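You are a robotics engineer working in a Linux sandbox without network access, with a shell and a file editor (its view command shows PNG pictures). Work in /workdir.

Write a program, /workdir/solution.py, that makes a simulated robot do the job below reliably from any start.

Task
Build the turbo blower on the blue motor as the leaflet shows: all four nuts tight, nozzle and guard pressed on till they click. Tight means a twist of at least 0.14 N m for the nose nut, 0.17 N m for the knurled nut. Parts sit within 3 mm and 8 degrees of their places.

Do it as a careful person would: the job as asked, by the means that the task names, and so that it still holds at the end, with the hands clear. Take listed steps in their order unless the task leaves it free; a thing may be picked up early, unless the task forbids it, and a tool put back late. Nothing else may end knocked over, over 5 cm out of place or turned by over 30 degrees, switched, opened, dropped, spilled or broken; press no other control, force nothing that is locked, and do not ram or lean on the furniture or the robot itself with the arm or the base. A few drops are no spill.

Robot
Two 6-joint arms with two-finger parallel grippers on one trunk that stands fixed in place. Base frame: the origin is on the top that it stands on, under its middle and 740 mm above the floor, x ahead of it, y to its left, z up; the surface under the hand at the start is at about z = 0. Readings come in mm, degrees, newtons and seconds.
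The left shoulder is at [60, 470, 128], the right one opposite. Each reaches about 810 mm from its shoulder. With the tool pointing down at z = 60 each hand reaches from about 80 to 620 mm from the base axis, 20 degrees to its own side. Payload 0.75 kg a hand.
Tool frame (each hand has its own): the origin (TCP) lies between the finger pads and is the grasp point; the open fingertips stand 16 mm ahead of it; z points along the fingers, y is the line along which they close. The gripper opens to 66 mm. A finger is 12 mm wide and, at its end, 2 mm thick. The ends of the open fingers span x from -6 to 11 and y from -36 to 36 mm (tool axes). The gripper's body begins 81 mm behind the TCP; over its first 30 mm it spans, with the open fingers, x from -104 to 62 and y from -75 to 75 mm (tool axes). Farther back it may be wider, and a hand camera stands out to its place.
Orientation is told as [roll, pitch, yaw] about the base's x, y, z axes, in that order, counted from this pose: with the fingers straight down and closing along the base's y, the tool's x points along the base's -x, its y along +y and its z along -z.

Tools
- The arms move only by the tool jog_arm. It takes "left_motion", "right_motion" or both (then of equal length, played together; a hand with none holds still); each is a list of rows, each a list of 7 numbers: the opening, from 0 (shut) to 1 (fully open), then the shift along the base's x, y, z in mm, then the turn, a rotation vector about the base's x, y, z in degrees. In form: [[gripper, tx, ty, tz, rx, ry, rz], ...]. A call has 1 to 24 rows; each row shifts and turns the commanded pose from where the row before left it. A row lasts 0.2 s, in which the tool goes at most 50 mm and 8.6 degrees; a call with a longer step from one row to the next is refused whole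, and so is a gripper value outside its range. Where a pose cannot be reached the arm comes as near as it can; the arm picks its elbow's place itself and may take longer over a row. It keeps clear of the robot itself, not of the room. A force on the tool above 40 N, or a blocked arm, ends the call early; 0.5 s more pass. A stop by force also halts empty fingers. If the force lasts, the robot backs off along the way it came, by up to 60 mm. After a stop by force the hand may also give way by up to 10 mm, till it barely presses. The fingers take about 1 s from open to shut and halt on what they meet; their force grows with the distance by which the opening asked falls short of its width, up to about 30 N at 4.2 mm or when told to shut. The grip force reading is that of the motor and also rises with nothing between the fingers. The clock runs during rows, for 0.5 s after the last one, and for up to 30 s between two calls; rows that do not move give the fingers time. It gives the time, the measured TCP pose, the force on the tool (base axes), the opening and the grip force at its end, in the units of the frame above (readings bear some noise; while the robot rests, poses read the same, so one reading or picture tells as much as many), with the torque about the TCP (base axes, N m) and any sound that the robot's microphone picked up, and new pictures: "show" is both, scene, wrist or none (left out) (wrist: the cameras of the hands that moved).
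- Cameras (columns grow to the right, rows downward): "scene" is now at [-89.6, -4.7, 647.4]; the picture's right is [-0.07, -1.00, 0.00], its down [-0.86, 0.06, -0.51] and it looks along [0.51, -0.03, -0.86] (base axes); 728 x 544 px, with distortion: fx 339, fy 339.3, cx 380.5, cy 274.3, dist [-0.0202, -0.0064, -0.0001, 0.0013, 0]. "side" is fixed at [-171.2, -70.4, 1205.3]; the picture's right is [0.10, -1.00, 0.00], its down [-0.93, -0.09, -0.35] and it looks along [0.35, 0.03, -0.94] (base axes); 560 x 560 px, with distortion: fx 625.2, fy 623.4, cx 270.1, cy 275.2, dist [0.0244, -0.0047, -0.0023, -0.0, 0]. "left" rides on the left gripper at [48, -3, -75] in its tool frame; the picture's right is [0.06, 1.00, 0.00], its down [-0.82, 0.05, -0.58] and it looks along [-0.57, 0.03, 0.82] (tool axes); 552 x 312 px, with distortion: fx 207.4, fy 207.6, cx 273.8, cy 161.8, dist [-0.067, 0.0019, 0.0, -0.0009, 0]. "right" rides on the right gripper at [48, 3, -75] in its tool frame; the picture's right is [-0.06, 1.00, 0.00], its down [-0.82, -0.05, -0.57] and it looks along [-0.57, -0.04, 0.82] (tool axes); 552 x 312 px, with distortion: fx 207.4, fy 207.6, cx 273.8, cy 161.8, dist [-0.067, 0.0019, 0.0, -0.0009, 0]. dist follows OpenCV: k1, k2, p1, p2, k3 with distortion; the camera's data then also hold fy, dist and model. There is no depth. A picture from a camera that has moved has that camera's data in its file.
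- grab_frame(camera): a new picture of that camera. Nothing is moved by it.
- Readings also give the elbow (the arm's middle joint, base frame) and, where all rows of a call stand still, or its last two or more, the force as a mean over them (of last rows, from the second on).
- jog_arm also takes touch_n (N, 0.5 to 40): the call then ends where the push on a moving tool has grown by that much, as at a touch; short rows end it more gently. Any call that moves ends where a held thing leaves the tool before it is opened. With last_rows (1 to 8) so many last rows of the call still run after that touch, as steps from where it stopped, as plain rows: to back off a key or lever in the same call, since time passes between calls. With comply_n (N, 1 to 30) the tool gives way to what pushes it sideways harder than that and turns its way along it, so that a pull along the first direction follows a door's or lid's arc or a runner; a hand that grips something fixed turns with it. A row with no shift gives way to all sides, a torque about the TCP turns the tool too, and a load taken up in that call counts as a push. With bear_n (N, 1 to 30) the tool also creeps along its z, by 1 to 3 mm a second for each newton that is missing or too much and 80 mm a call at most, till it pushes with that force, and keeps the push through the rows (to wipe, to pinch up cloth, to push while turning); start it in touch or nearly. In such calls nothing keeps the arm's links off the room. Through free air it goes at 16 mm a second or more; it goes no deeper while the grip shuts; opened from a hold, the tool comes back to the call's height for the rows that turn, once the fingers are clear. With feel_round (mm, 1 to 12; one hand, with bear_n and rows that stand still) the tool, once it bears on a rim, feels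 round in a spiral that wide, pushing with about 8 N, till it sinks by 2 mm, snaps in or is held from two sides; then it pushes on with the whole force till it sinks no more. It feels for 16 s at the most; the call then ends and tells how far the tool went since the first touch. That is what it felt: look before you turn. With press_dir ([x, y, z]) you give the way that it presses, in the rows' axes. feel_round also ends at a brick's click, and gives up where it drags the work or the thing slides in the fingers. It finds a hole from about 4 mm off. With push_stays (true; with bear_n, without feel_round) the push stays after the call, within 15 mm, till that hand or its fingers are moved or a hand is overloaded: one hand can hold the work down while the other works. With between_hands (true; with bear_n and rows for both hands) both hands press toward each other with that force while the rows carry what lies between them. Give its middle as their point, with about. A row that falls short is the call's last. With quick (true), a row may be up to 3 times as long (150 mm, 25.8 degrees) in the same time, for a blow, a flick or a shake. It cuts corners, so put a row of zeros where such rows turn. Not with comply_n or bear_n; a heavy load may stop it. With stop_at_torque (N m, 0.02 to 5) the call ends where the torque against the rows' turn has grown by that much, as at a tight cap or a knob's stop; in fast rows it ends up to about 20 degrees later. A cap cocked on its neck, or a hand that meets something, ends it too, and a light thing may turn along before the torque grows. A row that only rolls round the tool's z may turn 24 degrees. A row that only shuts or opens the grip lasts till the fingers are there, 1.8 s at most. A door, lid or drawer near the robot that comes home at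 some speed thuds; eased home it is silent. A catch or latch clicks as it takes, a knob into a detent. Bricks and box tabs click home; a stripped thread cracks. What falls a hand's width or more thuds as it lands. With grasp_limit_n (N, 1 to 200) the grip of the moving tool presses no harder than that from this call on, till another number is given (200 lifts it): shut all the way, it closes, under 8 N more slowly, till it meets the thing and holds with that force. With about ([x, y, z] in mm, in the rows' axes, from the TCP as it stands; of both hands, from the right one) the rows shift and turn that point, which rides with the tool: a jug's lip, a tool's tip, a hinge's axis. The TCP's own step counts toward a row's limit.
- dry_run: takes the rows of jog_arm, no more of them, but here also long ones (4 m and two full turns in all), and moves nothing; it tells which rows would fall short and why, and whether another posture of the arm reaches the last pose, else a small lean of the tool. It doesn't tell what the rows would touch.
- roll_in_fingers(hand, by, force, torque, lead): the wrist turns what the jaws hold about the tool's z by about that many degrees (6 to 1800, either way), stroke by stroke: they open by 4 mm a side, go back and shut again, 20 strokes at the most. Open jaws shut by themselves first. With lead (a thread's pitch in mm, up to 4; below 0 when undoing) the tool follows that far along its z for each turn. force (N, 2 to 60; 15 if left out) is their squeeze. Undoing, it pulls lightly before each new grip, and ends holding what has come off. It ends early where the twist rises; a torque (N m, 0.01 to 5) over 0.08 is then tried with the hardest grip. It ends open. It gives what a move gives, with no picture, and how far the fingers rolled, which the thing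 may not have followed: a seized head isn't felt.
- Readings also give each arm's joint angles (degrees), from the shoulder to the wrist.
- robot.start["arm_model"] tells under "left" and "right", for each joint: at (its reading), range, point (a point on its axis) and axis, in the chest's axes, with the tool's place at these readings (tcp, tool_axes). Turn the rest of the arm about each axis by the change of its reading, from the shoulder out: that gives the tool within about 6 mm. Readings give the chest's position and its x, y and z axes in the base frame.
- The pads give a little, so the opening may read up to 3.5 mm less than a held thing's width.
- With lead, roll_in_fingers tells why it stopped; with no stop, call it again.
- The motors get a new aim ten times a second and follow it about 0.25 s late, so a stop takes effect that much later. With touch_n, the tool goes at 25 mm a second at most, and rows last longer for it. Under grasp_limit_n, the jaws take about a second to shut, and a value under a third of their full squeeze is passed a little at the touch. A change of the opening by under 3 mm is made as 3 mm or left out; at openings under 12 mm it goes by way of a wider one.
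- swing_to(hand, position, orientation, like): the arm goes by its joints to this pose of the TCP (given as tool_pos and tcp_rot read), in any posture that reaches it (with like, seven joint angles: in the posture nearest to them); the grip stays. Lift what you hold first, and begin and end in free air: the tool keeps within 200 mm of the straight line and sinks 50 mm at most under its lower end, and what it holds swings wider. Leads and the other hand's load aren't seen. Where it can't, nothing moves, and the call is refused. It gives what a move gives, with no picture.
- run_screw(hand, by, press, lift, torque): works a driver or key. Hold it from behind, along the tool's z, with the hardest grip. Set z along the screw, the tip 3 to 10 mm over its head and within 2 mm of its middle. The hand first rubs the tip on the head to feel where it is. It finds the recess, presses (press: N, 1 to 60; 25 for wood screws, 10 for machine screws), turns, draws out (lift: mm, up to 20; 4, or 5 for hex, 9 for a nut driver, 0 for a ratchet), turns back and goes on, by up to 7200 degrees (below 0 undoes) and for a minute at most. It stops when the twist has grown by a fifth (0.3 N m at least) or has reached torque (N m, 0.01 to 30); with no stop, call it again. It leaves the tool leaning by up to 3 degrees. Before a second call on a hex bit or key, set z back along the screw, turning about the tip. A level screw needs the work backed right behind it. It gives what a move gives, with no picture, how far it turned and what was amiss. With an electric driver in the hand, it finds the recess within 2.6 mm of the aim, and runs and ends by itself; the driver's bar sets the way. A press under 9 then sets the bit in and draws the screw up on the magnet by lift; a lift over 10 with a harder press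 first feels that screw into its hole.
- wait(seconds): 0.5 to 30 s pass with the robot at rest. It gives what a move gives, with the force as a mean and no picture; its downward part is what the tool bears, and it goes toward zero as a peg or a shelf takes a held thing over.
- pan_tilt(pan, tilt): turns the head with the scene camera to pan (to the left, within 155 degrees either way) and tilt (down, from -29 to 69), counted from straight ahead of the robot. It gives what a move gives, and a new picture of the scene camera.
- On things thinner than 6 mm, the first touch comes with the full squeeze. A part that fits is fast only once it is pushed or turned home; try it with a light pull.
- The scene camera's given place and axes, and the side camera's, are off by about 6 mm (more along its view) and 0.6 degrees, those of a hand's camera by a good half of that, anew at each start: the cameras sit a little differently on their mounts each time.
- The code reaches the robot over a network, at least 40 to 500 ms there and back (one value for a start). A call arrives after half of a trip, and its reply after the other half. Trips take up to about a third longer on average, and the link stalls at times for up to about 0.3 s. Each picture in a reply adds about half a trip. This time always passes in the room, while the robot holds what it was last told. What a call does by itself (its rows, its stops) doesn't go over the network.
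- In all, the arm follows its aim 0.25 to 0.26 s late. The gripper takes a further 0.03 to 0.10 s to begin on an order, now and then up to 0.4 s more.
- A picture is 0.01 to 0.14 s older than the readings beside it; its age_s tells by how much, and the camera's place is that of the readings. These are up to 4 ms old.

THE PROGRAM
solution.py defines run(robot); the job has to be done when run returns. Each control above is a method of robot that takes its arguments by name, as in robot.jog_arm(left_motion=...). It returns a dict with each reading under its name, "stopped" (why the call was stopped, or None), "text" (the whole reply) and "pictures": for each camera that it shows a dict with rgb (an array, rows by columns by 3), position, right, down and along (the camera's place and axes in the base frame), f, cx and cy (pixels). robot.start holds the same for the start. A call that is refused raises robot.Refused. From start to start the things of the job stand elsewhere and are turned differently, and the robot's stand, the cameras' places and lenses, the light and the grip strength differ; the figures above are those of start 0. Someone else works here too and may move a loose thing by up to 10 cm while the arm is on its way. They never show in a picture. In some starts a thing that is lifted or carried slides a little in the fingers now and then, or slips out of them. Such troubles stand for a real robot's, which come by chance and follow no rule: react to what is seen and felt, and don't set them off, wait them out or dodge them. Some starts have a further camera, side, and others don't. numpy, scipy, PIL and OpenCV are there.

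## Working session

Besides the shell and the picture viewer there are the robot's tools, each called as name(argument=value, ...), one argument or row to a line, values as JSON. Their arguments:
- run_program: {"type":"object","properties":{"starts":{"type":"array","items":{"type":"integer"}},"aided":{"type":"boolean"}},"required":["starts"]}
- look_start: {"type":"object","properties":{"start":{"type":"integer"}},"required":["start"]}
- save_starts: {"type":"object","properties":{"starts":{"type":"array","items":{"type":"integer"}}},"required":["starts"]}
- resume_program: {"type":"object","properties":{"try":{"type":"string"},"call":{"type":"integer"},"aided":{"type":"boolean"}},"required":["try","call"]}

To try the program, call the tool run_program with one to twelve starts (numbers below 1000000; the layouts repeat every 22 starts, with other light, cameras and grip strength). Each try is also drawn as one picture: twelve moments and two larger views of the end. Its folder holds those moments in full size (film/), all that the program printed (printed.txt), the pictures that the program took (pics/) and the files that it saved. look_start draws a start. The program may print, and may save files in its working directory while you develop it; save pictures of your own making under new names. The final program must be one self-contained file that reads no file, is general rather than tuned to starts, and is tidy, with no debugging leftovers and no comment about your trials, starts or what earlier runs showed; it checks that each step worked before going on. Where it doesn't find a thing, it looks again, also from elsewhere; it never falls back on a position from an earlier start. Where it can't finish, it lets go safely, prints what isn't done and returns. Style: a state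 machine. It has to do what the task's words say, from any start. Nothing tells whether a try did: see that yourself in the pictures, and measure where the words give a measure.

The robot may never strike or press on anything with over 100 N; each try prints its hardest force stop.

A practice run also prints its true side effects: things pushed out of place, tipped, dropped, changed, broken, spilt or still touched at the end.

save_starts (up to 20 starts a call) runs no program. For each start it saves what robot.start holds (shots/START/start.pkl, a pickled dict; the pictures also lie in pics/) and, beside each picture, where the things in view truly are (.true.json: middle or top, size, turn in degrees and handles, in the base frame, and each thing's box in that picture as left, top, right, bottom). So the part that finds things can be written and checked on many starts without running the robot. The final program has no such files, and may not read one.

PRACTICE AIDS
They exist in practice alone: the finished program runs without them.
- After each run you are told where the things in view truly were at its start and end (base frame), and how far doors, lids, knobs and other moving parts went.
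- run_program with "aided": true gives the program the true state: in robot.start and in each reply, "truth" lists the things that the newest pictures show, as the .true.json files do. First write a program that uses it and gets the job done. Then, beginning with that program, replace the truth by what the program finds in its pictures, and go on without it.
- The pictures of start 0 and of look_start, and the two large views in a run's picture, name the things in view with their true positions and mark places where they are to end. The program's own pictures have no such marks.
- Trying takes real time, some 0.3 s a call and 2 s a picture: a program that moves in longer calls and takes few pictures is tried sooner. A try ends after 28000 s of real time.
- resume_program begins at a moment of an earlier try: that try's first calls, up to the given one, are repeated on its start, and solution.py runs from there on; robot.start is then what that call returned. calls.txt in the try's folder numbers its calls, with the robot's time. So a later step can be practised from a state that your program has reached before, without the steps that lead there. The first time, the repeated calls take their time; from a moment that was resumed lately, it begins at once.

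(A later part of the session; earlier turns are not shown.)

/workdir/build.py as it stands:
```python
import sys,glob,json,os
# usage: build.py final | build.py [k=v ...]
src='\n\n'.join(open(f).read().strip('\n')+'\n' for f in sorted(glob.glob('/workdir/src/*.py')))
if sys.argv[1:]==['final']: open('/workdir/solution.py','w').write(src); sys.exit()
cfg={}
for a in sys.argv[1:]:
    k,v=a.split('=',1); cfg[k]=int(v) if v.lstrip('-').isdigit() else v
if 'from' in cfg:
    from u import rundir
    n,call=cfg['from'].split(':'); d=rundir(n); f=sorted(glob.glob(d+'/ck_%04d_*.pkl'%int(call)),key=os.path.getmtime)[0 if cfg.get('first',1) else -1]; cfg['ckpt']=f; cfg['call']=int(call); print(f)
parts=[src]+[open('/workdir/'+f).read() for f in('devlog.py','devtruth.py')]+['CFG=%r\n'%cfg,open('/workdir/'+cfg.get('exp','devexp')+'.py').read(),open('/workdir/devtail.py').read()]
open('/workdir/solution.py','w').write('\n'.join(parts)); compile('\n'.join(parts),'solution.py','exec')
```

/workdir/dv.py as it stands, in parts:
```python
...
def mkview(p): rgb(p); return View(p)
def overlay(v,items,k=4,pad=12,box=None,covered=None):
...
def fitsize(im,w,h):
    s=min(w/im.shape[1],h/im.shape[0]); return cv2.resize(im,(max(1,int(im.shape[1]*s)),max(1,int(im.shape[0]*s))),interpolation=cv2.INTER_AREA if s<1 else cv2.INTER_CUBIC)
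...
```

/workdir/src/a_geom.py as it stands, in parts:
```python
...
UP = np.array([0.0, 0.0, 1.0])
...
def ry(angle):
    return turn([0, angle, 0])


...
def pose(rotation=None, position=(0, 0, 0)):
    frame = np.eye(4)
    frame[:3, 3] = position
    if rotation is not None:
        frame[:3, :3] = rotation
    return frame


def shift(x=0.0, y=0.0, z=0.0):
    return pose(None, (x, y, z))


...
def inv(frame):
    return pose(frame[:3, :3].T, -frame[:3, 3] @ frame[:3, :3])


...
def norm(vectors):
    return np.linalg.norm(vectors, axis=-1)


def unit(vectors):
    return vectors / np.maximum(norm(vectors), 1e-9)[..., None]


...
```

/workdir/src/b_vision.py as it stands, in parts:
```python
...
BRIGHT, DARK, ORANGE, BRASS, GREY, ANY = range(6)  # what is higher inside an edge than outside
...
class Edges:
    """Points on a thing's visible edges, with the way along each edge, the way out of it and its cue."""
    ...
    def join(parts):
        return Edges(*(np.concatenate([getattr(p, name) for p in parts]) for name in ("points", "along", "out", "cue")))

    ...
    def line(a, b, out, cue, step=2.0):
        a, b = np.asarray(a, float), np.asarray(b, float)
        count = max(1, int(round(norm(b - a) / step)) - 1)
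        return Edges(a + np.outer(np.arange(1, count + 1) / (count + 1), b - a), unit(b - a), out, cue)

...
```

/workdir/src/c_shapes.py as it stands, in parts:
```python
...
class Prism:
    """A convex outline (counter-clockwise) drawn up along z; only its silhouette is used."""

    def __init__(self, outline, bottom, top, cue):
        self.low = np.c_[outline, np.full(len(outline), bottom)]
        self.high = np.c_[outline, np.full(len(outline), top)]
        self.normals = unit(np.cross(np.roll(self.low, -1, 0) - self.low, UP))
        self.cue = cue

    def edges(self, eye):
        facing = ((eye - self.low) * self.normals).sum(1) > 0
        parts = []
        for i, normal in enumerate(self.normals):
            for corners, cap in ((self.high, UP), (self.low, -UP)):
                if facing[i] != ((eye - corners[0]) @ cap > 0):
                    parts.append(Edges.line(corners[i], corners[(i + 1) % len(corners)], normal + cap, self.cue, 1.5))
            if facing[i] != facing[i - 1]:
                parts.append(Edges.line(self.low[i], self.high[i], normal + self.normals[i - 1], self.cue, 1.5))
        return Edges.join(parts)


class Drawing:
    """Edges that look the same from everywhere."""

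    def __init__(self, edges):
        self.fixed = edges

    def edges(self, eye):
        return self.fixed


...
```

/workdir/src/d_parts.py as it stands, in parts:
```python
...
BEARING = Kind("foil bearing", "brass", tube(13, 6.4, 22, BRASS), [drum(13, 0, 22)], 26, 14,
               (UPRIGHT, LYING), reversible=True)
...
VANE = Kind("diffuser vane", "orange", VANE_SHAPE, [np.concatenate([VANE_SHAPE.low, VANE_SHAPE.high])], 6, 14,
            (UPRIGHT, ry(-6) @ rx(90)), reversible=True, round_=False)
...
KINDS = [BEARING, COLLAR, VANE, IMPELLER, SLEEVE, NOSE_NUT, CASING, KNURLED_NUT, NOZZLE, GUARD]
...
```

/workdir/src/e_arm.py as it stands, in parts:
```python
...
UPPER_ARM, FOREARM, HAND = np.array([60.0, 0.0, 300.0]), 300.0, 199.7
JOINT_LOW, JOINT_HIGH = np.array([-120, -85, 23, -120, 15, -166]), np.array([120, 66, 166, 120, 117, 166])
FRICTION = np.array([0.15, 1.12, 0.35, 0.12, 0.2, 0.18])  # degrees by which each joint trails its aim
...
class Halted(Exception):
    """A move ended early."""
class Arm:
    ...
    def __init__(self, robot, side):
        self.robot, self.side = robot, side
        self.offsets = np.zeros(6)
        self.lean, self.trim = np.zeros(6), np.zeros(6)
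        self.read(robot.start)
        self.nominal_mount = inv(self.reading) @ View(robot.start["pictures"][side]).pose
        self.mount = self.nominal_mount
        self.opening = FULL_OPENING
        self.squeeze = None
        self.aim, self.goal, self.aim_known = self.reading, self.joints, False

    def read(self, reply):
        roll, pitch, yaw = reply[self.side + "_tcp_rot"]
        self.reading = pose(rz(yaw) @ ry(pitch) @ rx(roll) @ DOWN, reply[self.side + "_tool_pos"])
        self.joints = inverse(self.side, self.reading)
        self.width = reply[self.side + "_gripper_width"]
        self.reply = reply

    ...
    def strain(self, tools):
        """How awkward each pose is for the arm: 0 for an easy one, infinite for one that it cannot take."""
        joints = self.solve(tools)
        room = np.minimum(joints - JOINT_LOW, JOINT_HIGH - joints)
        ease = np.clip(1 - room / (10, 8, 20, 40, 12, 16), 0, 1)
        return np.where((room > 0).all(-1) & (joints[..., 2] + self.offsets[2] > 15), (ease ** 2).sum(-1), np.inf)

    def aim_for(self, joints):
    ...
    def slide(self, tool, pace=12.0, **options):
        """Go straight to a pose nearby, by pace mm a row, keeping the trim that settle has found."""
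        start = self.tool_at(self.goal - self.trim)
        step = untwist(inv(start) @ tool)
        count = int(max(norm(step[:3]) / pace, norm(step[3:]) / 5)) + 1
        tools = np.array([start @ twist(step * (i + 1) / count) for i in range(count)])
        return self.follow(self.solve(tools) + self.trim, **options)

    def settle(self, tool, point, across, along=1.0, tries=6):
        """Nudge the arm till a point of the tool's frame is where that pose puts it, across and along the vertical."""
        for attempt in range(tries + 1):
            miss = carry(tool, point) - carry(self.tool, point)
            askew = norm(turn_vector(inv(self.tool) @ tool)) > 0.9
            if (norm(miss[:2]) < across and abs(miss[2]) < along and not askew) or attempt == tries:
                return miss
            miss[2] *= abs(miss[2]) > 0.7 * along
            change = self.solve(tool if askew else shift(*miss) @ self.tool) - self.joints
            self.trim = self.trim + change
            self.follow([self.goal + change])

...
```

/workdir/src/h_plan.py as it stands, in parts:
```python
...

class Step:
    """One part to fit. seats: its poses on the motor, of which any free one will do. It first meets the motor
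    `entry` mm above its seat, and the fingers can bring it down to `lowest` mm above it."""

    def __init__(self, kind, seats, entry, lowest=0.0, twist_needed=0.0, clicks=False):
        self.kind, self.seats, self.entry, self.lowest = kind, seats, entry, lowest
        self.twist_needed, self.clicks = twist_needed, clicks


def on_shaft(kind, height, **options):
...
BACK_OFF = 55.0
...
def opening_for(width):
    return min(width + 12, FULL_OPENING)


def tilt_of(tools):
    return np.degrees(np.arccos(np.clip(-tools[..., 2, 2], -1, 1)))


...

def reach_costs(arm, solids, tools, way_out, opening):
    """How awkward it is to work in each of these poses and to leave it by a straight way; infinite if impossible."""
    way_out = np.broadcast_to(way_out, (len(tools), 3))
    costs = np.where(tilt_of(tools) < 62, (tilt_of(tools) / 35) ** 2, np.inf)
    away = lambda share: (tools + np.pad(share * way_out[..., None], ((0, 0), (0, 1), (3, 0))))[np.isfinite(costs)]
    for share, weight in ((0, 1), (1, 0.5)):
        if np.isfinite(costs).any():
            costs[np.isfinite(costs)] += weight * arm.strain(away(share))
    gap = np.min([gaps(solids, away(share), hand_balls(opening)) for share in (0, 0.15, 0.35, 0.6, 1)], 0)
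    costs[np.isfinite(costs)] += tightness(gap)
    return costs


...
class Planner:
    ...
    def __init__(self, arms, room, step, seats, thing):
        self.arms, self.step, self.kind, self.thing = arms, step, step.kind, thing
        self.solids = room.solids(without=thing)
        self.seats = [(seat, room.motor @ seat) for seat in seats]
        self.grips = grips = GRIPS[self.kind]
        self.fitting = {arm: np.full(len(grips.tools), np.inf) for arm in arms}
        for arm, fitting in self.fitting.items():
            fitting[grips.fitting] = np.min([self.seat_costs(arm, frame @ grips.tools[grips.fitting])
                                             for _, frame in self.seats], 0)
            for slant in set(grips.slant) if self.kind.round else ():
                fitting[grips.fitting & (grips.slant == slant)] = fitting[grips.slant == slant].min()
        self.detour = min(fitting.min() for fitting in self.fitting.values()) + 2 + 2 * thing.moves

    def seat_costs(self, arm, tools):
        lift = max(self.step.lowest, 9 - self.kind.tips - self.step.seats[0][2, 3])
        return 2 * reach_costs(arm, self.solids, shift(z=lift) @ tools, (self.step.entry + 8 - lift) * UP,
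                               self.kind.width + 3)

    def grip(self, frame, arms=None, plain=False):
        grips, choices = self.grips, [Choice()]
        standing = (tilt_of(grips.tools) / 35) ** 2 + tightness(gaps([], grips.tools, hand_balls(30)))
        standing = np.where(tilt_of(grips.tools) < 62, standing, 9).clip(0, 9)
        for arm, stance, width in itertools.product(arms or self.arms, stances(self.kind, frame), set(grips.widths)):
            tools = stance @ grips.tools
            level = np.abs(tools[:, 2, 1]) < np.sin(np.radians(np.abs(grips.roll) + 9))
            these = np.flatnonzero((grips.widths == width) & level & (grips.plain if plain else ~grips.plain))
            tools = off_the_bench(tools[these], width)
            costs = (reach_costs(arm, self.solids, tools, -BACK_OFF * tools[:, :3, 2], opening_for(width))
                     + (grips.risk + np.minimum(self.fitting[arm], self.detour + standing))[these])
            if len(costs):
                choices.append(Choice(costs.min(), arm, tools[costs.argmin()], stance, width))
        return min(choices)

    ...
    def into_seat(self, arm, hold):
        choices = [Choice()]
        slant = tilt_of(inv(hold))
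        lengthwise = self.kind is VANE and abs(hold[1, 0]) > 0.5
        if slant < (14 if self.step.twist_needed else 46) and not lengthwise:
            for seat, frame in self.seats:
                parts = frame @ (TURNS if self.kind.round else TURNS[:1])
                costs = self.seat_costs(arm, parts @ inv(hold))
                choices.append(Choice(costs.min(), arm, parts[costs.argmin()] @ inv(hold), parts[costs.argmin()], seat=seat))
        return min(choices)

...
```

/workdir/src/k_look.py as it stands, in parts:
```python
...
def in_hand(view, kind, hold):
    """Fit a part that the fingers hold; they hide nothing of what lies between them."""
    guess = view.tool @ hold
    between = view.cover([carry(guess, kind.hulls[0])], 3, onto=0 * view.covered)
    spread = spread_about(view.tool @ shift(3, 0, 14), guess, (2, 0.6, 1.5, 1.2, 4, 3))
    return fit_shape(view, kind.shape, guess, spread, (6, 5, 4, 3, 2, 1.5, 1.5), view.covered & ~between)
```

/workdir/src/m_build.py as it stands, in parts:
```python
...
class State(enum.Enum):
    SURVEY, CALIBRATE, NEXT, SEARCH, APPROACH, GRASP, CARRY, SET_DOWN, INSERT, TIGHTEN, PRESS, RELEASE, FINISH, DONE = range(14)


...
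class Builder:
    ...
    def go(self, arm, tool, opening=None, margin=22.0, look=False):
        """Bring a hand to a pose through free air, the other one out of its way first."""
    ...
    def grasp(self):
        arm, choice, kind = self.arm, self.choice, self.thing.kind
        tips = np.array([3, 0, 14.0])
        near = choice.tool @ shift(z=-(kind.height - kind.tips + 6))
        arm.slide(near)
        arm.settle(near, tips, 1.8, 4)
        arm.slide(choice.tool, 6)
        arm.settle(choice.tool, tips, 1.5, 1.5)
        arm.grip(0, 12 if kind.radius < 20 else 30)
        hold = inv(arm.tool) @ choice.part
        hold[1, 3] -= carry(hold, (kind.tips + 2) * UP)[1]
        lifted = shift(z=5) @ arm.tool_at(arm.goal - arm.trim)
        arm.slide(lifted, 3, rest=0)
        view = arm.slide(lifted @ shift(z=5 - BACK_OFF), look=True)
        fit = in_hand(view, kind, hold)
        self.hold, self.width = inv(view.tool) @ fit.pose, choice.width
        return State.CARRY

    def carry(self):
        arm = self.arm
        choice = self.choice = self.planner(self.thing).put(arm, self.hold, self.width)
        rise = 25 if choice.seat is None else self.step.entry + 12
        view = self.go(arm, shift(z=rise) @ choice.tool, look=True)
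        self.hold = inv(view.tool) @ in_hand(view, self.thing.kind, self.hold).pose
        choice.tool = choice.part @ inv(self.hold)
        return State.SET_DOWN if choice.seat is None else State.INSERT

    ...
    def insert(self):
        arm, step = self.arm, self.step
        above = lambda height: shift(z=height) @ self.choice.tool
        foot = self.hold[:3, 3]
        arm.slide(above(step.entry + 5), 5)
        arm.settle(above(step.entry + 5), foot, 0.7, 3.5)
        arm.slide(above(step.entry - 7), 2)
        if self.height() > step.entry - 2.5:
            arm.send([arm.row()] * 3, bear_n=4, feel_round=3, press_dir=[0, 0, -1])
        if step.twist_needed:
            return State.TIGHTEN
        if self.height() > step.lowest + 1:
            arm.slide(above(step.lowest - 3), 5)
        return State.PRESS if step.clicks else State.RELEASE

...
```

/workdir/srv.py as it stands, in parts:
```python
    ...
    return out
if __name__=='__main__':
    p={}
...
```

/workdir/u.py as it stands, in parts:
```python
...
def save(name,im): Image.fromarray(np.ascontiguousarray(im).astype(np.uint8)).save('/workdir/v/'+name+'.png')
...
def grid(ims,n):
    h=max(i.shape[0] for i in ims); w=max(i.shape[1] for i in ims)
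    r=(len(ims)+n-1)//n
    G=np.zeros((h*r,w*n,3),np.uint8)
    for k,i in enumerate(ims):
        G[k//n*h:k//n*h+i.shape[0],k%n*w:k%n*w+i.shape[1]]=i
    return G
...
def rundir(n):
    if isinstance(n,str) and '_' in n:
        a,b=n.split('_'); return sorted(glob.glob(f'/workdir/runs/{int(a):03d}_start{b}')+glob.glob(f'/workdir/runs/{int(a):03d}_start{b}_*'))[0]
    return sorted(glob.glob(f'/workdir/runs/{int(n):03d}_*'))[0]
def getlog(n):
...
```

resume_program(
  try="runs/011_start0",
  call=94,
  aided=true,
)

```text
start 0: the program ran to its end; ended at 341 s after 46 calls; force stops 1, the hardest at 40 N; side effects: tb vane4 is still touched; tb vane6 is still touched; picture: runs/013_start0/film.png
truly, at the start (base frame, mm): foil bearing middle [425.0, 78.0, 11.0], turned -8.0 degrees; thrust collar middle [321.0, 387.0, 8.0], turned 58.0 degrees; small impeller middle [230.0, 233.0, 23.0], turned 158.0 degrees; spacer sleeve middle [196.0, -67.0, 8.0], turned -18.0 degrees; diffuser vane middle [303.0, 62.0, 12.0], turned 120.0 degrees; diffuser vane middle [298.0, 180.0, 12.0], turned 89.0 degrees; diffuser vane middle [221.0, 117.0, 12.0], turned 32.0 degrees; diffuser vane middle [358.0, 457.0, 12.0], turned 52.0 degrees; diffuser vane middle [317.0, 266.0, 12.0], turned 115.0 degrees; diffuser vane middle [288.0, 119.0, 12.0], turned 63.0 degrees; diffuser vane middle [429.0, 279.0, 12.0], turned -137.0 degrees; scroll casing middle [380.0, -275.0, 35.0], turned 177.0 degrees; nose nut middle [131.0, 197.0, 10.0], turned -84.0 degrees; knurled nut middle [223.0, -298.0, 9.0], turned -41.0 degrees; knurled nut middle [262.0, -202.0, 9.0], turned -178.0 degrees; knurled nut middle [108.0, -344.0, 9.0], turned 106.0 degrees
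truly, at the end (base frame, mm): thrust collar middle [320.0, -50.0, 78.0], turned -121.0 degrees; small impeller middle [230.0, 233.0, 23.0], turned 158.0 degrees; spacer sleeve middle [196.0, -67.0, 8.0], turned -18.0 degrees; diffuser vane middle [303.0, 62.0, 12.0], turned 120.0 degrees; diffuser vane middle [298.0, 180.0, 12.0], turned 89.0 degrees; diffuser vane middle [298.0, -3.0, 88.0], turned 176.0 degrees; diffuser vane middle [270.0, -60.0, 97.0], turned -87.0 degrees; diffuser vane middle [343.0, -3.0, 92.0], turned 124.0 degrees; diffuser vane middle [269.0, -37.0, 88.0], turned -133.0 degrees; diffuser vane middle [429.0, 279.0, 12.0], turned -137.0 degrees; scroll casing middle [380.0, -275.0, 35.0], turned 177.0 degrees; nose nut middle [131.0, 197.0, 10.0], turned -84.0 degrees; knurled nut middle [223.0, -298.0, 9.0], turned -41.0 degrees; knurled nut middle [262.0, -202.0, 9.0], turned -178.0 degrees; knurled nut middle [108.0, -344.0, 9.0], turned 106.0 degrees; inlet nozzle middle [254.0, -452.0, 18.0], turned -56.0 degrees
Traceback (most recent call last):
  File "solution.py", line 1432, in _s
    try: return _send(arm,rows,look,**o)
                ~~~~~^^^^^^^^^^^^^^^^^^^
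  File "solution.py", line 638, in send
    raise Halted(reason)
<run_path>.Halted: stopped in row 2 (left hand): the force on the tool passed its limit at 40 N (the readings are from after the stop); the commanded pose is now the measured one
end INSERT left 13 calls 140
```

```bash
cd /workdir && cat > tr.py <<'E'
import sys,re
from u import rundir
# tr.py run [states whose calls are shown] [from] [to]
show=sys.argv[2].split(',') if len(sys.argv)>2 else []; lo=int(sys.argv[3]) if len(sys.argv)>3 else 0; hi=int(sys.argv[4]) if len(sys.argv)>4 else 1e9
st='';n=0
for l in open(rundir(sys.argv[1])+'/trace.txt'):
    l=l.rstrip()
    m=re.match(r'\s*#(\d+)',l)
    if m: n=int(m.group(1))
    if l.startswith('#'): st=l.split()[1]
    if not lo<=n<=hi: continue
    if l.startswith('#') and not(st in show or 'all' in show or st in('APPROACH','SEARCH','RECOVER')): continue
    if l.startswith('     #') and not(st in show or 'all' in show): continue
    print(re.sub(r' +',' ',l).replace('[ ','[').replace(' ]',']'))
E
python tr.py 13_0 INSERT,SET_DOWN
```

```text
#94 APPROACH diffuser vane left 15
 sharpen diffuser vane share 0.57 n 40 [-0.1 2.78 -0.06 0.03 -0. 0.3]
 in_hand diffuser vane share 0.81 n 57 [-0.02 0.1 0.32 0.43 -1.57 1.33]
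 in_hand diffuser vane share 0.67 n 47 [1.85 0.17 0.25 0.89 -1.2 -0.17]
#103 INSERT diffuser vane left 15
 #104 l rows 3 w 5.9 gf 13 F [-9. 26. -6.] rel [1.1 0.32 10.57 -0.22 0.3 -0.04]
 #105 l rows 2 w 5.9 gf 12 F [6. -20. 1.] rel [-0.21 0.86 9.97 -0.22 0.3 -0.03]
 #106 l rows 2 w 5.9 gf 13 F [10. -26. 3.] rel [-0.28 0.79 10.17 -0.22 0.29 -0.03]
 #107 l rows 2 w 5.9 gf 13 F [13. -31. 3.] rel [-0.74 -0.46 6.96 -0.02 0.3 0.17]
 #108 l rows 2 w 5.9 gf 13 F [-8. 24. -6.] rel [0.27 -1.07 13.43 0.18 0.29 0.16]
 #109 l rows 2 w 5.9 gf 13 F [-10. 25. -5.] rel [0.86 -0.23 14.35 -0.02 0.3 0.05]
 #110 l rows 2 w 5.9 gf 13 F [10. -30. 6.] rel [-1.73 0.4 7.49 -0.32 0.4 -0.02]
 #111 l rows 8 w 5.9 gf 12 F [9. -26. 5.] rel [-1.36 0.17 0.33 0.07 0.08 -0.11]
#113 APPROACH diffuser vane left 14
 sharpen diffuser vane share 0.67 n 47 [2.8 2.71 -0.14 -0.02 0.01 0.1]
 in_hand diffuser vane share 0.69 n 48 [-0.84 -0.15 0.79 0.03 -1.01 0.5]
 in_hand diffuser vane share 0.80 n 56 [0.98 -0.05 1.36 0.32 -0.91 0.18]
#121 INSERT diffuser vane left 14
 #122 l rows 3 w 6.6 gf 23 F [12. -19. 2.] rel [-0.25 0.64 9.46 -0.23 -0.48 0.19]
 #123 l rows 7 w 6.6 gf 23 F [0. 1. 11.] rel [-0.53 -0.06 3.8 -0.4 -0.06 0.06]
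 #124 l rows 2 w 6.3 gf 23 F [5. -6. 17.] rel [-1.41 0. 2.56 -0.28 0.23 0.04]
#126 APPROACH diffuser vane left 13
 sharpen diffuser vane share 0.77 n 54 [-1.42 5.5 -0.01 0.01 0. 0.43]
 in_hand diffuser vane share 0.77 n 54 [1.54 0.18 -0.34 0.19 -2.22 1.11]
 in_hand diffuser vane share 0.76 n 53 [2.25 -0.14 -0.79 -0.05 -6.84 0.63]
#136 INSERT diffuser vane left 13
 #137 l rows 3 w 6.6 gf 10 F [1. 2. 2.] rel [-8.21 -2.97 10.02 0. -1.72 -0.01]
 #138 l rows 2 w 6.6 gf 11 F [8. -15. 9.] rel [-14.69 -3.7 3.4 0.11 0.27 0.09]
 #139 l rows 2 w 6.6 gf 10 F [8. -24. 9.] rel [-18.89 -4.26 1.69 0.12 0.57 0.13]
 #140 l rows 2 w 5.9 gf 12 F [-8. 20. -6.] rel [-25.52 -6.13 0.13 0.17 -0.33 0.31] stopped in row 2 (left hand): the force on the tool passed its limit at 40 N (the readings are from after the stop)
Traceback (most recent call last):
 File "solution.py", line 1454, in run
 b.state=b.one() if hasattr(b,'one') else getattr(b,b.state.name.lower())()
 ~~~~~~~~~~~~~~~~~~~~~~~~~~~~~~~^^
 File "solution.py", line 1324, in insert
 arm.settle(above(step.entry + 5), foot, 0.7, 3.5)
 ~~~~~~~~~~^^^^^^^^^^^^^^^^^^^^^^^^^^^^^^^^^^^^^^^
 File "solution.py", line 683, in settle
 self.follow([self.goal + change])
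 ~~~~~~~~~~~^^^^^^^^^^^^^^^^^^^^^^
 File "solution.py", line 663, in follow
 return self.send(rows + [self.row()] * rest, **options)
 ~~~~~~~~~^^^^^^^^^^^^^^^^^^^^^^^^^^^^^^^^^^^^^^^
 File "solution.py", line 1432, in _s
 try: return _send(arm,rows,look,**o)
 ~~~~~^^^^^^^^^^^^^^^^^^^
 File "solution.py", line 638, in send
 raise Halted(reason)
<run_path>.Halted: stopped in row 2 (left hand): the force on the tool passed its limit at 40 N (the readings are from after the stop); the commanded pose is now the measured one
```

```bash
cd /workdir && python tr.py 13_0 all 132 140 | head -14; python - <<'E'
from dv import *
L=getlog('13_0')
for e in L:
    if 'r' in e and e['n']>=134:
        r=e['r']; print(e['n'],r['left_joint angles'],r['left_tool_pos'],r['left_tcp_rot'],np.sum(e['kw']['left_motion'],0)[1:],r['text'].split('\n')[-1][:200])
print(L[0]['r']['arm_model']['left'])
E
```

```text
 #132 l rows 3 w 6.3 gf 25 F [2. -2. 8.] rel [0.6 0.75 3.18 -0.55 0.31 0.12]
 #133 l rows 2 w 6.3 gf 25 F [2. -1. -10.] rel [-1.92 0.21 -5.52 -0.33 -0.06 0.13]
 #134 l rows 6 w 6.6 gf 11 F [3. 0. -10.] rel [-1.77 0.64 -56.84 0.23 0.11 0.13]
 in_hand diffuser vane share 0.77 n 54 [1.54 0.18 -0.34 0.19 -2.22 1.11]
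#134 CARRY diffuser vane left 13
 #136 l rows 27 w 6.6 gf 11 F [-4. 12. -0.] rel [3.69 -0.43 18.48 0. 0.22 -0.14]
 in_hand diffuser vane share 0.76 n 53 [2.25 -0.14 -0.79 -0.05 -6.84 0.63]
#136 INSERT diffuser vane left 13
 #137 l rows 3 w 6.6 gf 10 F [1. 2. 2.] rel [-8.21 -2.97 10.02 0. -1.72 -0.01]
 #138 l rows 2 w 6.6 gf 11 F [8. -15. 9.] rel [-14.69 -3.7 3.4 0.11 0.27 0.09]
 #139 l rows 2 w 6.6 gf 10 F [8. -24. 9.] rel [-18.89 -4.26 1.69 0.12 0.57 0.13]
 #140 l rows 2 w 5.9 gf 12 F [-8. 20. -6.] rel [-25.52 -6.13 0.13 0.17 -0.33 0.31] stopped in row 2 (left hand): the force on the tool passed its limit at 40 N (the readings are from after the stop)
Traceback (most recent call last):
 File "solution.py", line 1454, in run
134 [9.8, -9.5, 0.0, 130.0, -11.0, 53.0, 65.5] [353.0, 450.3, 85.6] [-1.6, -11.2, 49.8] [-6.85 -7.95 49.29  0.03 -0.04 -0.22] head pan, tilt: [-3.8, 59.2]
135 [68.7, 52.4, 0.0, 24.6, 0.8, 93.9, -15.4] [274.8, -87.8, 133.9] [1.6, -9.0, -84.3] [ -84.42 -538.43   44.67    1.39    3.3  -133.66] head pan, tilt: [-3.8, 59.2]
136 [68.7, 54.7, 0.0, 22.6, 0.8, 93.5, -15.4] [277.0, -93.5, 121.5] [1.7, -9.1, -84.3] [  1.8   -4.56 -11.7   -0.01  -0.01  -0.01] head pan, tilt: [-3.8, 59.2]
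137 [69.0, 59.2, 0.0, 15.0, -0.3, 101.4, -15.7] [272.9, -82.5, 113.4] [1.5, -4.2, -84.7] [ -4.56  13.42 -12.34   7.28   0.93  -0.4 ] head pan, tilt: [-3.8, 59.2]
138 [69.1, 57.8, 0.0, 19.0, -0.8, 100.7, -15.7] [271.3, -77.1, 106.5] [1.5, -2.2, -84.6] [-1.08  5.29 -3.5   1.72  0.28  0.09] head pan, tilt: [-3.8, 59.2]
139 [69.2, 54.6, 0.0, 25.7, -0.9, 97.5, -15.6] [270.1, -73.0, 104.7] [1.5, -1.9, -84.6] [0.33 3.91 2.06 0.   0.03 0.2 ] head pan, tilt: [-3.8, 59.2]
140 [69.2, 48.6, 0.0, 37.4, -0.8, 90.9, -15.4] [267.1, -66.0, 103.2] [1.6, -2.8, -84.5] [-4.38 11.96 -0.89  0.02  0.08  0.13] stopped in row 2 (left hand): the force on the tool passed its limit at 40 N (the readings are from after the stop); the commanded pose is now the measured one
{'at': [59.58, 11.57, 0.0, 55.57, 0.01, 113.46, 59.57], 'range': [[-175.0, 175.0], [-104.0, 70.0], [0.0, 0.0], [2.0, 178.0], [-175.0, 175.0], [-105.0, 126.0], [-175.0, 175.0]], 'point': [[60.0, 470.0, -48.0], [60.0, 470.0, 0.0], [60.0, 470.0, 0.0], [120.0, 367.8, 282.0], [213.3, 208.9, 359.7], [260.0, 129.4, 398.5], [259.4, 130.4, 293.8]], 'axis': [[0.0, 0.0, -1.0], [0.8623, 0.5064, 0.0], [0.0, 0.0, 0.0], [0.8623, 0.5064, 0.0], [-0.4666, 0.7946, -0.3885], [0.8623, 0.5063, -0.0002], [0.0054, -0.0089, 0.9999]], 'slides': [False, False, False, False, False, False, False], 'tcp': [259.0, 131.2, 198.8], 'tool_axes': [[-1.0, -0.0007, 0.0046], [-0.0006, 1.0, 0.0089], [-0.0046, 0.0089, -1.0]]}
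```

View /workdir/runs/013_start0/film.png

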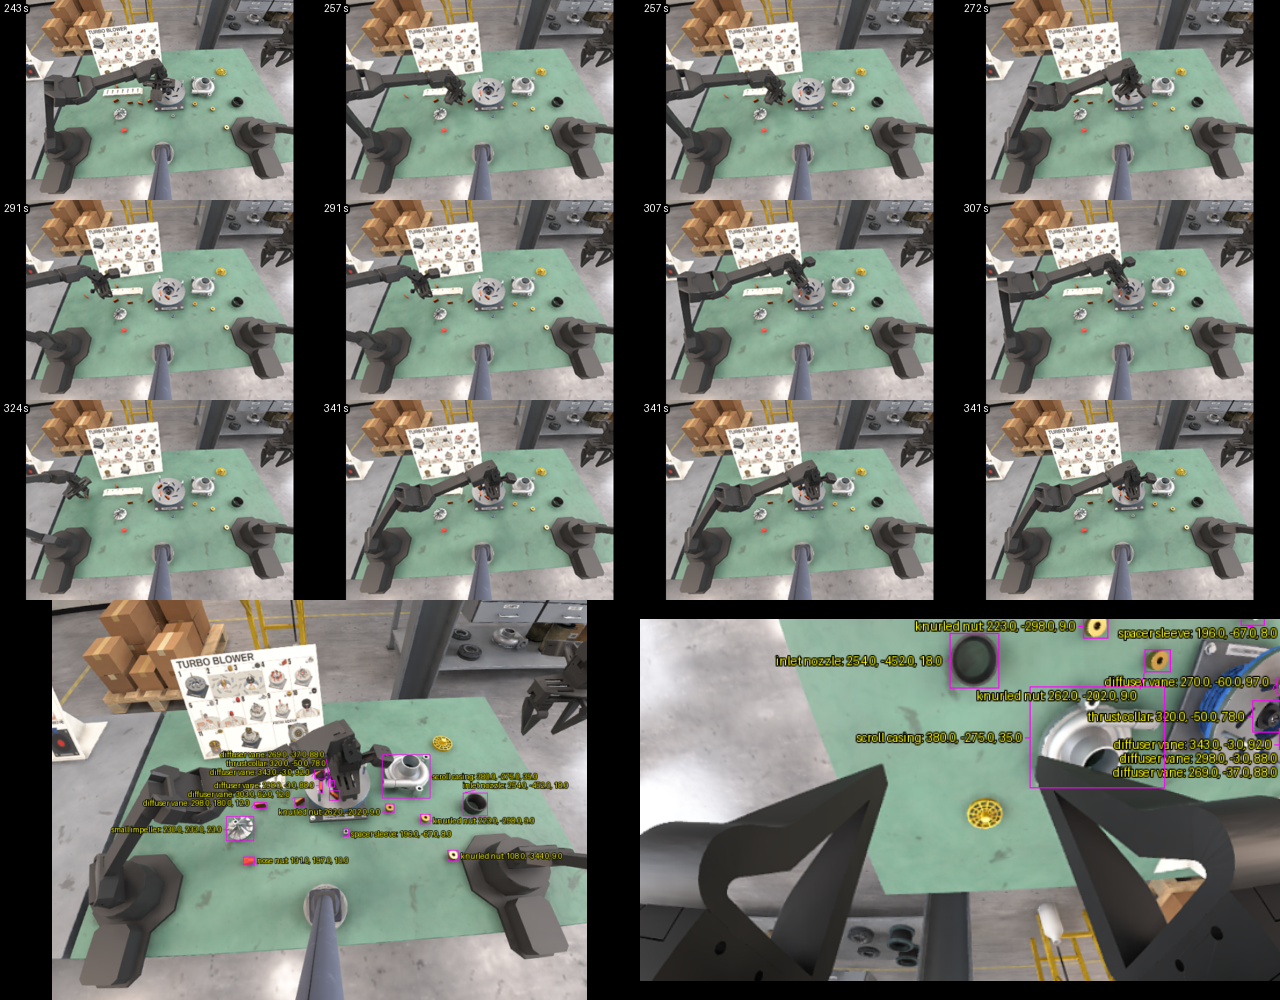

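```bash
cd /workdir && cat > fits.py <<'E'
from dv import *
import sys
KN={k.name:k for k in KINDS}
def notes(n,tag='fit'):
    d=rundir(n); out=[]
    for e in getlog(n):
        if e.get('tag')==tag:
            k=dict(e['kw']); k['n']=e['n']; p=dict(k['pic'])
            if not p.get('file'): continue
            p['file']=d+'/'+p['file']; v=mkview(p); v.pose=k['cam']; v.tool=k['tool']; v.covered=np.unpackbits(k['covered'])[:v.covered.size].reshape(v.covered.shape); k['v']=v; out.append(k)
    return out
if __name__=='__main__':
    ims=[]
    for n in sys.argv[1].split(','):
      for k in notes(n):
        if len(sys.argv)>2 and not all(w in k['fn']+k['kind'] for w in sys.argv[2].split(',')): continue
        if len(sys.argv)>3 and not int(sys.argv[3])<=k['n']<=int(sys.argv[4]): continue
        im=fitsize(overlay(k['v'],[(KN[k['kind']].shape,k['pose'])],5,10),330,330); cv2.putText(im,'%d %.2f'%(k['n'],k['share']),(0,14),0,.5,(255,255,255)); ims.append(im)
    save('a',grid(ims[:20],5))
E
python fits.py 11_0,13_0
```

```text
(no output)
```

View /workdir/v/a.png

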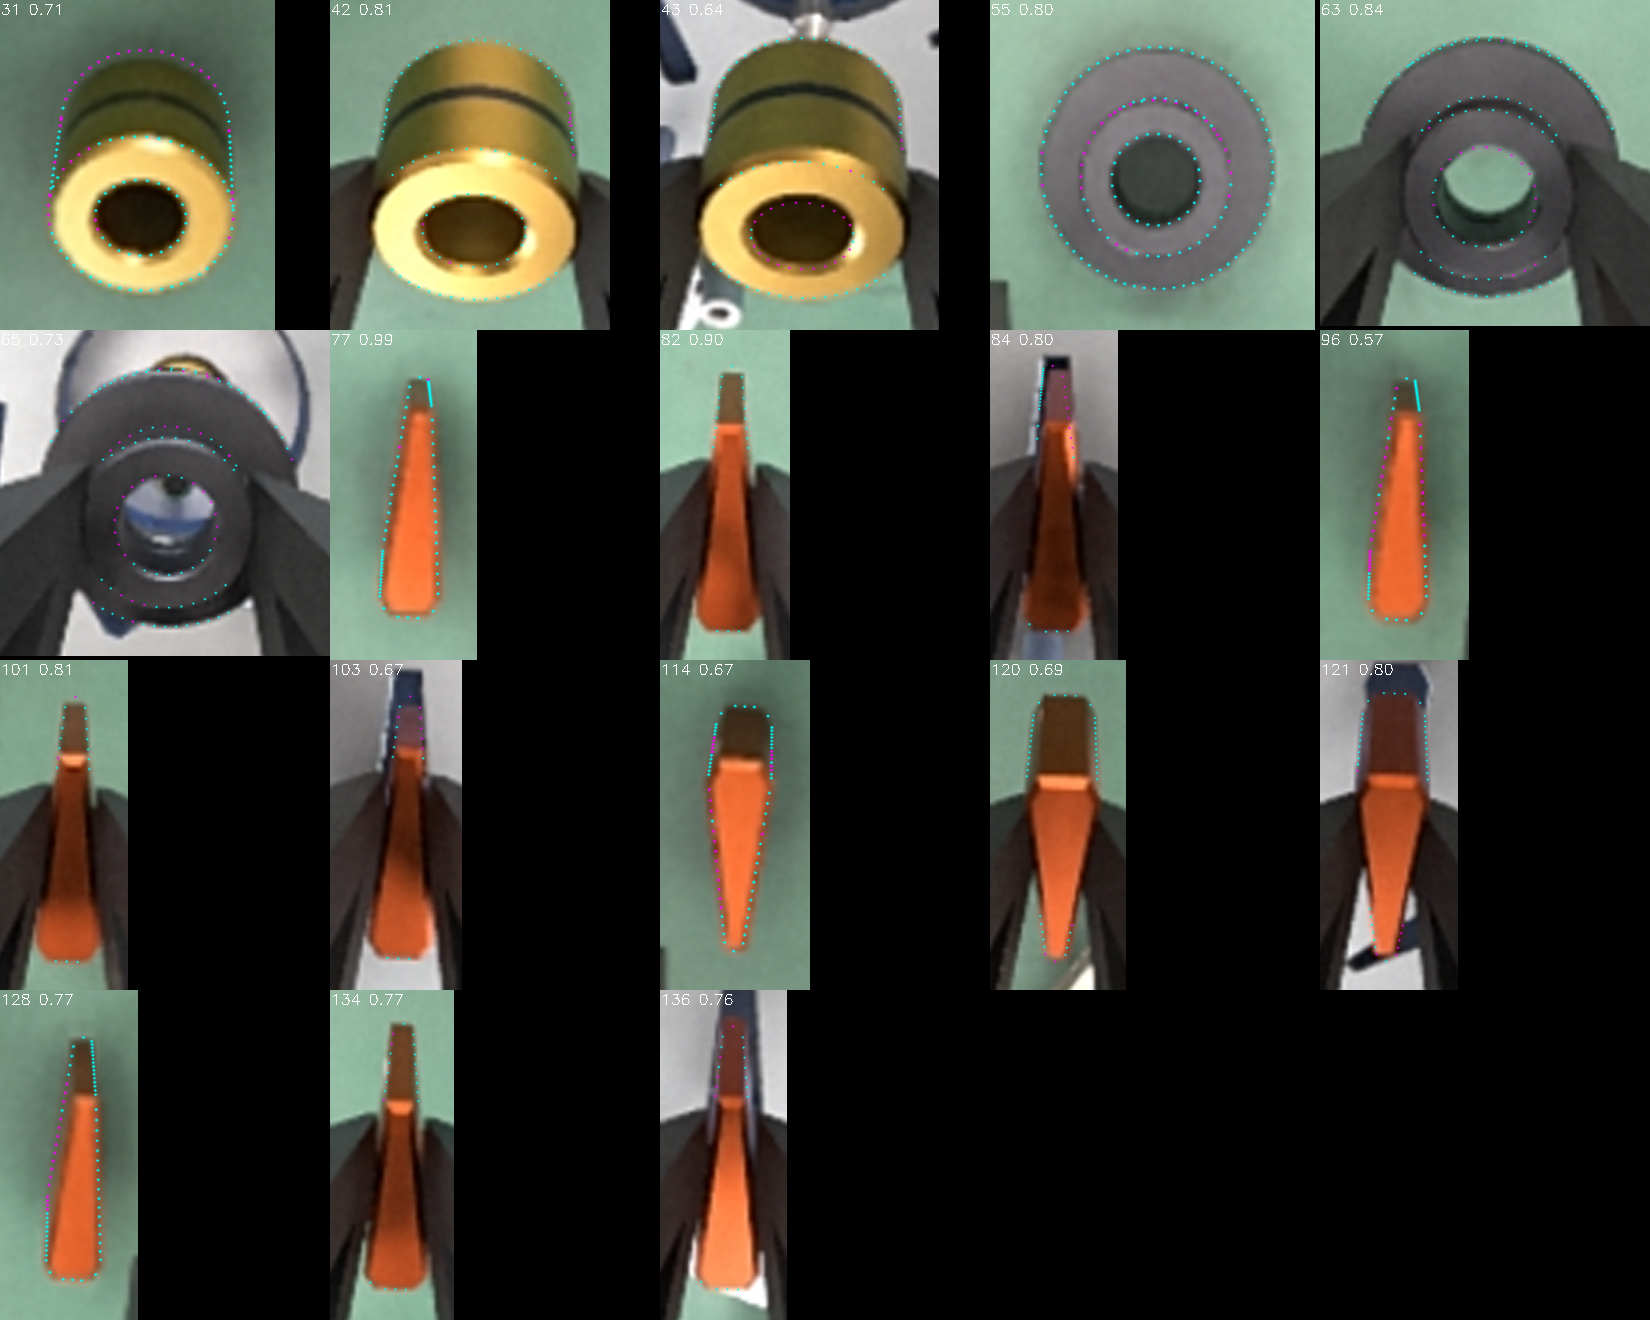

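```bash
cd /workdir && cat > pics.py <<'E'
from dv import *
import sys
# pics.py run n1,n2,.. [scale] [x0,y0,x1,y1]
ns=[int(x) for x in sys.argv[2].split(',')]; k=float(sys.argv[3]) if len(sys.argv)>3 else 1.5; b=[int(x) for x in sys.argv[4].split(',')] if len(sys.argv)>4 else [0,0,9999,9999]
ims=[]
for e in getlog(sys.argv[1]):
    if 'r' in e and e['n'] in ns:
        for p in e['r']['pictures'].values():
            if p['file']: im=up(rgb(p)[b[1]:b[3],b[0]:b[2]],k); cv2.putText(im,str(e['n']),(0,14),0,.5,(255,255,255)); ims.append(im)
save('a',grid(ims,max(1,min(len(ims),int(1700//ims[0].shape[1])))))
E
python pics.py 13_0 113,121,126,136 3 150,0,420,200; python tr.py 13_0 all 121 126 | head
```

```text
 #121 l rows 13 w 6.6 gf 23 F [-9. 18. -4.] rel [-0.13 0.67 17. -0.37 -0.18 -0.17]
 in_hand diffuser vane share 0.80 n 56 [0.98 -0.05 1.36 0.32 -0.91 0.18]
#121 INSERT diffuser vane left 14
 #122 l rows 3 w 6.6 gf 23 F [12. -19. 2.] rel [-0.25 0.64 9.46 -0.23 -0.48 0.19]
 #123 l rows 7 w 6.6 gf 23 F [0. 1. 11.] rel [-0.53 -0.06 3.8 -0.4 -0.06 0.06]
 #124 l rows 2 w 6.3 gf 23 F [5. -6. 17.] rel [-1.41 0. 2.56 -0.28 0.23 0.04]
#124 RELEASE diffuser vane left 14
 #125 l rows 3 w 14.0 gf 0 F [1. 2. 9.] rel [-1.11 0.18 -0.81 -0.41 -0.07 0.17]
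 #126 l rows 5 w 14.3 gf 0 F [1. -2. -7.]
#126 NEXT diffuser vane left 13
```

View /workdir/v/a.png

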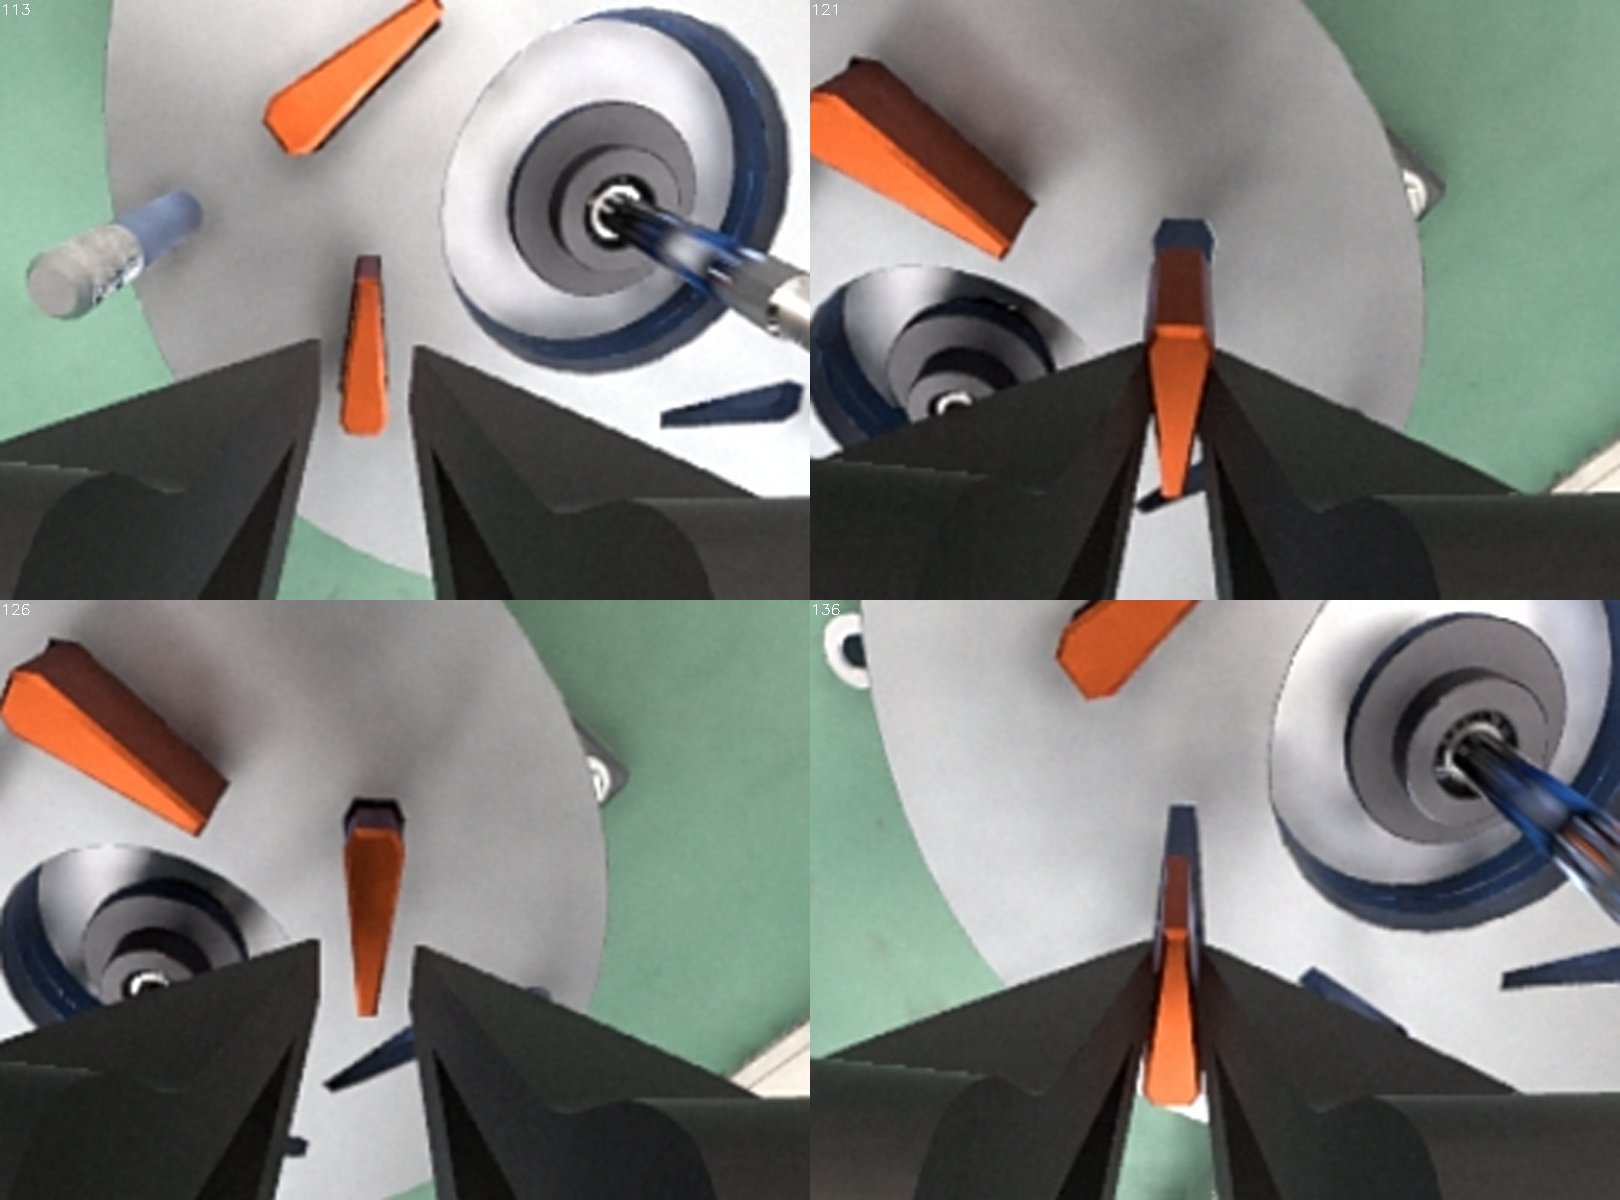

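```bash
cd /workdir && python - <<'E'
import re
def sub(f,a,b):
    s=open(f).read(); assert a in s,(f,a); open(f,'w').write(s.replace(a,b))
s=open('src/c_shapes.py').read()
i=s.index('        facing = ((eye - self.low)'); j=s.index('class Drawing')
s=s[:i]+'''        facing = (unit(eye - self.low) * self.normals).sum(1) > 0.07
        parts = []
        for i, normal in enumerate(self.normals):
            for corners, cap in ((self.high, UP), (self.low, -UP)):
                a, b = corners[i], corners[(i + 1) % len(corners)]
                seen = int(facing[i]) + int(unit(eye - corners[0]) @ cap > 0.07)
                if seen:
                    step = np.clip(norm(b - a) / 6, 0.5, 2)
                    parts.append(Edges.line(a, b, normal + cap, self.cue if seen == 1 else ANY, step))
            if facing[i] != facing[i - 1]:
                parts.append(Edges.line(self.low[i], self.high[i], normal + self.normals[i - 1], self.cue, 2.5))
        return Edges.join(parts)


'''+s[j:]
s=s.replace('drawn up along z; only its silhouette is used."""','drawn up along z. A face that is seen almost edge-on counts as hidden."""')
open('src/c_shapes.py','w').write(s)
sub('src/e_arm.py','np.array([-120, -85, 23, -120, 15, -166])','np.array([-120, -85, 25, -120, 15, -166])')
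sub('src/e_arm.py','''        room = np.minimum(joints - JOINT_LOW, JOINT_HIGH - joints)
        ease = np.clip(1 - room / (10, 8, 20, 40, 12, 16), 0, 1)
        return np.where((room > 0).all(-1) & (joints[..., 2] + self.offsets[2] > 15), (ease ** 2).sum(-1), np.inf)''','''        room = np.minimum(joints - JOINT_LOW, JOINT_HIGH - joints)
        room[..., 2] = np.minimum(room[..., 2], joints[..., 2] + self.offsets[2] - JOINT_LOW[2])
        near_limit = np.clip(1 - room / (10, 8, 22, 40, 12, 16), 0, 1)
        return np.where((room > 0).all(-1), near_limit ** 2 @ (1, 1, 2, 1, 1, 1), np.inf)''')
sub('src/e_arm.py','''                return miss
''','''                return miss
            if attempt and norm(miss) > 9:
                raise Halted("the %s arm does not come to its aim" % self.side)
''')
sub('src/h_plan.py','''        self.twist_needed, self.clicks = twist_needed, clicks
''','''        self.twist_needed, self.clicks = twist_needed, clicks
        self.lead_in = tipped(8, 7, entry + 5) if kind is VANE else shift(z=entry + 5)
''')
sub('src/h_plan.py','''class Step:''','''def tipped(back, tilt, height):
    """A vane's pose in its slot's frame, its thin end drawn back from the slot's, tipped down and at this height."""
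    return shift(back - 15, 0, height) @ pose(ry(-tilt)) @ shift(15)


class Step:''')
sub('src/h_plan.py','''def reach_costs(arm, solids, tools, way_out, opening):
    """How awkward it is to work in each of these poses and to leave it by a straight way; infinite if impossible."""
    way_out = np.broadcast_to(way_out, (len(tools), 3))
    costs = np.where(tilt_of(tools) < 62, (tilt_of(tools) / 35) ** 2, np.inf)
    away = lambda share: (tools + np.pad(share * way_out[..., None], ((0, 0), (0, 1), (3, 0))))[np.isfinite(costs)]
''','''def reach_costs(arm, solids, tools, opening, outside=None):
    """How awkward it is to work in each of these poses and to come straight from a pose outside; infinite if impossible."""
    outside = tools @ shift(z=-BACK_OFF) if outside is None else outside
    costs = np.where(tilt_of(tools) < 62, (tilt_of(tools) / 35) ** 2, np.inf)
    away = lambda share: (tools + share * (outside - tools))[np.isfinite(costs)]
''')
sub('src/h_plan.py','''self.seat_costs(arm, frame @ grips.tools[grips.fitting])''','''self.seat_costs(arm, frame, grips.tools[grips.fitting])''')
sub('src/h_plan.py','''    def seat_costs(self, arm, tools):
        lift = max(self.step.lowest, 9 - self.kind.tips - self.step.seats[0][2, 3])
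        return 2 * reach_costs(arm, self.solids, shift(z=lift) @ tools, (self.step.entry + 8 - lift) * UP,
                               self.kind.width + 3)''','''    def seat_costs(self, arm, parts, tools):
        """parts: poses of the seated part; tools: poses of the tool in the part's frame."""
        lift = max(self.step.lowest, 9 - self.kind.tips - self.step.seats[0][2, 3])
        return 2 * reach_costs(arm, self.solids, shift(z=lift) @ parts @ tools, self.kind.width + 3,
                               shift(z=7) @ parts @ self.step.lead_in @ tools)''')
sub('src/h_plan.py','reach_costs(arm, self.solids, tools, -BACK_OFF * tools[:, :3, 2], opening_for(width))','reach_costs(arm, self.solids, tools, opening_for(width))')
sub('src/h_plan.py','self.seat_costs(arm, parts @ inv(hold))','self.seat_costs(arm, parts, inv(hold))')
sub('src/k_look.py','(2, 0.6, 1.5, 1.2, 4, 3)','(1, 0.5, 0.4, 0.7, 0.7, 2)')
sub('src/m_build.py','12 if kind.radius < 20 else 30','14 if kind is BEARING else 200')
sub('src/m_build.py','''        rise = 25 if choice.seat is None else self.step.entry + 12
        view = self.go(arm, shift(z=rise) @ choice.tool, look=True)''','''        outside = shift(z=18) if choice.seat is None else self.step.lead_in
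        view = self.go(arm, shift(z=7) @ choice.part @ outside @ inv(self.hold), look=True)''')
sub('src/m_build.py','''        arm.slide(above(step.entry + 5), 5)
        arm.settle(above(step.entry + 5), foot, 0.7, 3.5)
''','''        lead_in = self.choice.part @ step.lead_in @ inv(self.hold)
        arm.slide(lead_in, 5)
        arm.settle(lead_in, foot, 1.0 if step.kind is VANE else 0.7, 3.5)
        if step.kind is VANE:
            for back, tilt, height in ((8, 7, 1), (-4, 7, 0), (-3, 0, -3), (0, 0, -3)):
                arm.slide(self.choice.part @ tipped(back, tilt, height) @ inv(self.hold), 2.5)
            return State.RELEASE
''')
E
python build.py from=11_0:94 stop=TIGHTEN
```

```text
/workdir/runs/011_start0/ck_0094_NEXT.pkl
```

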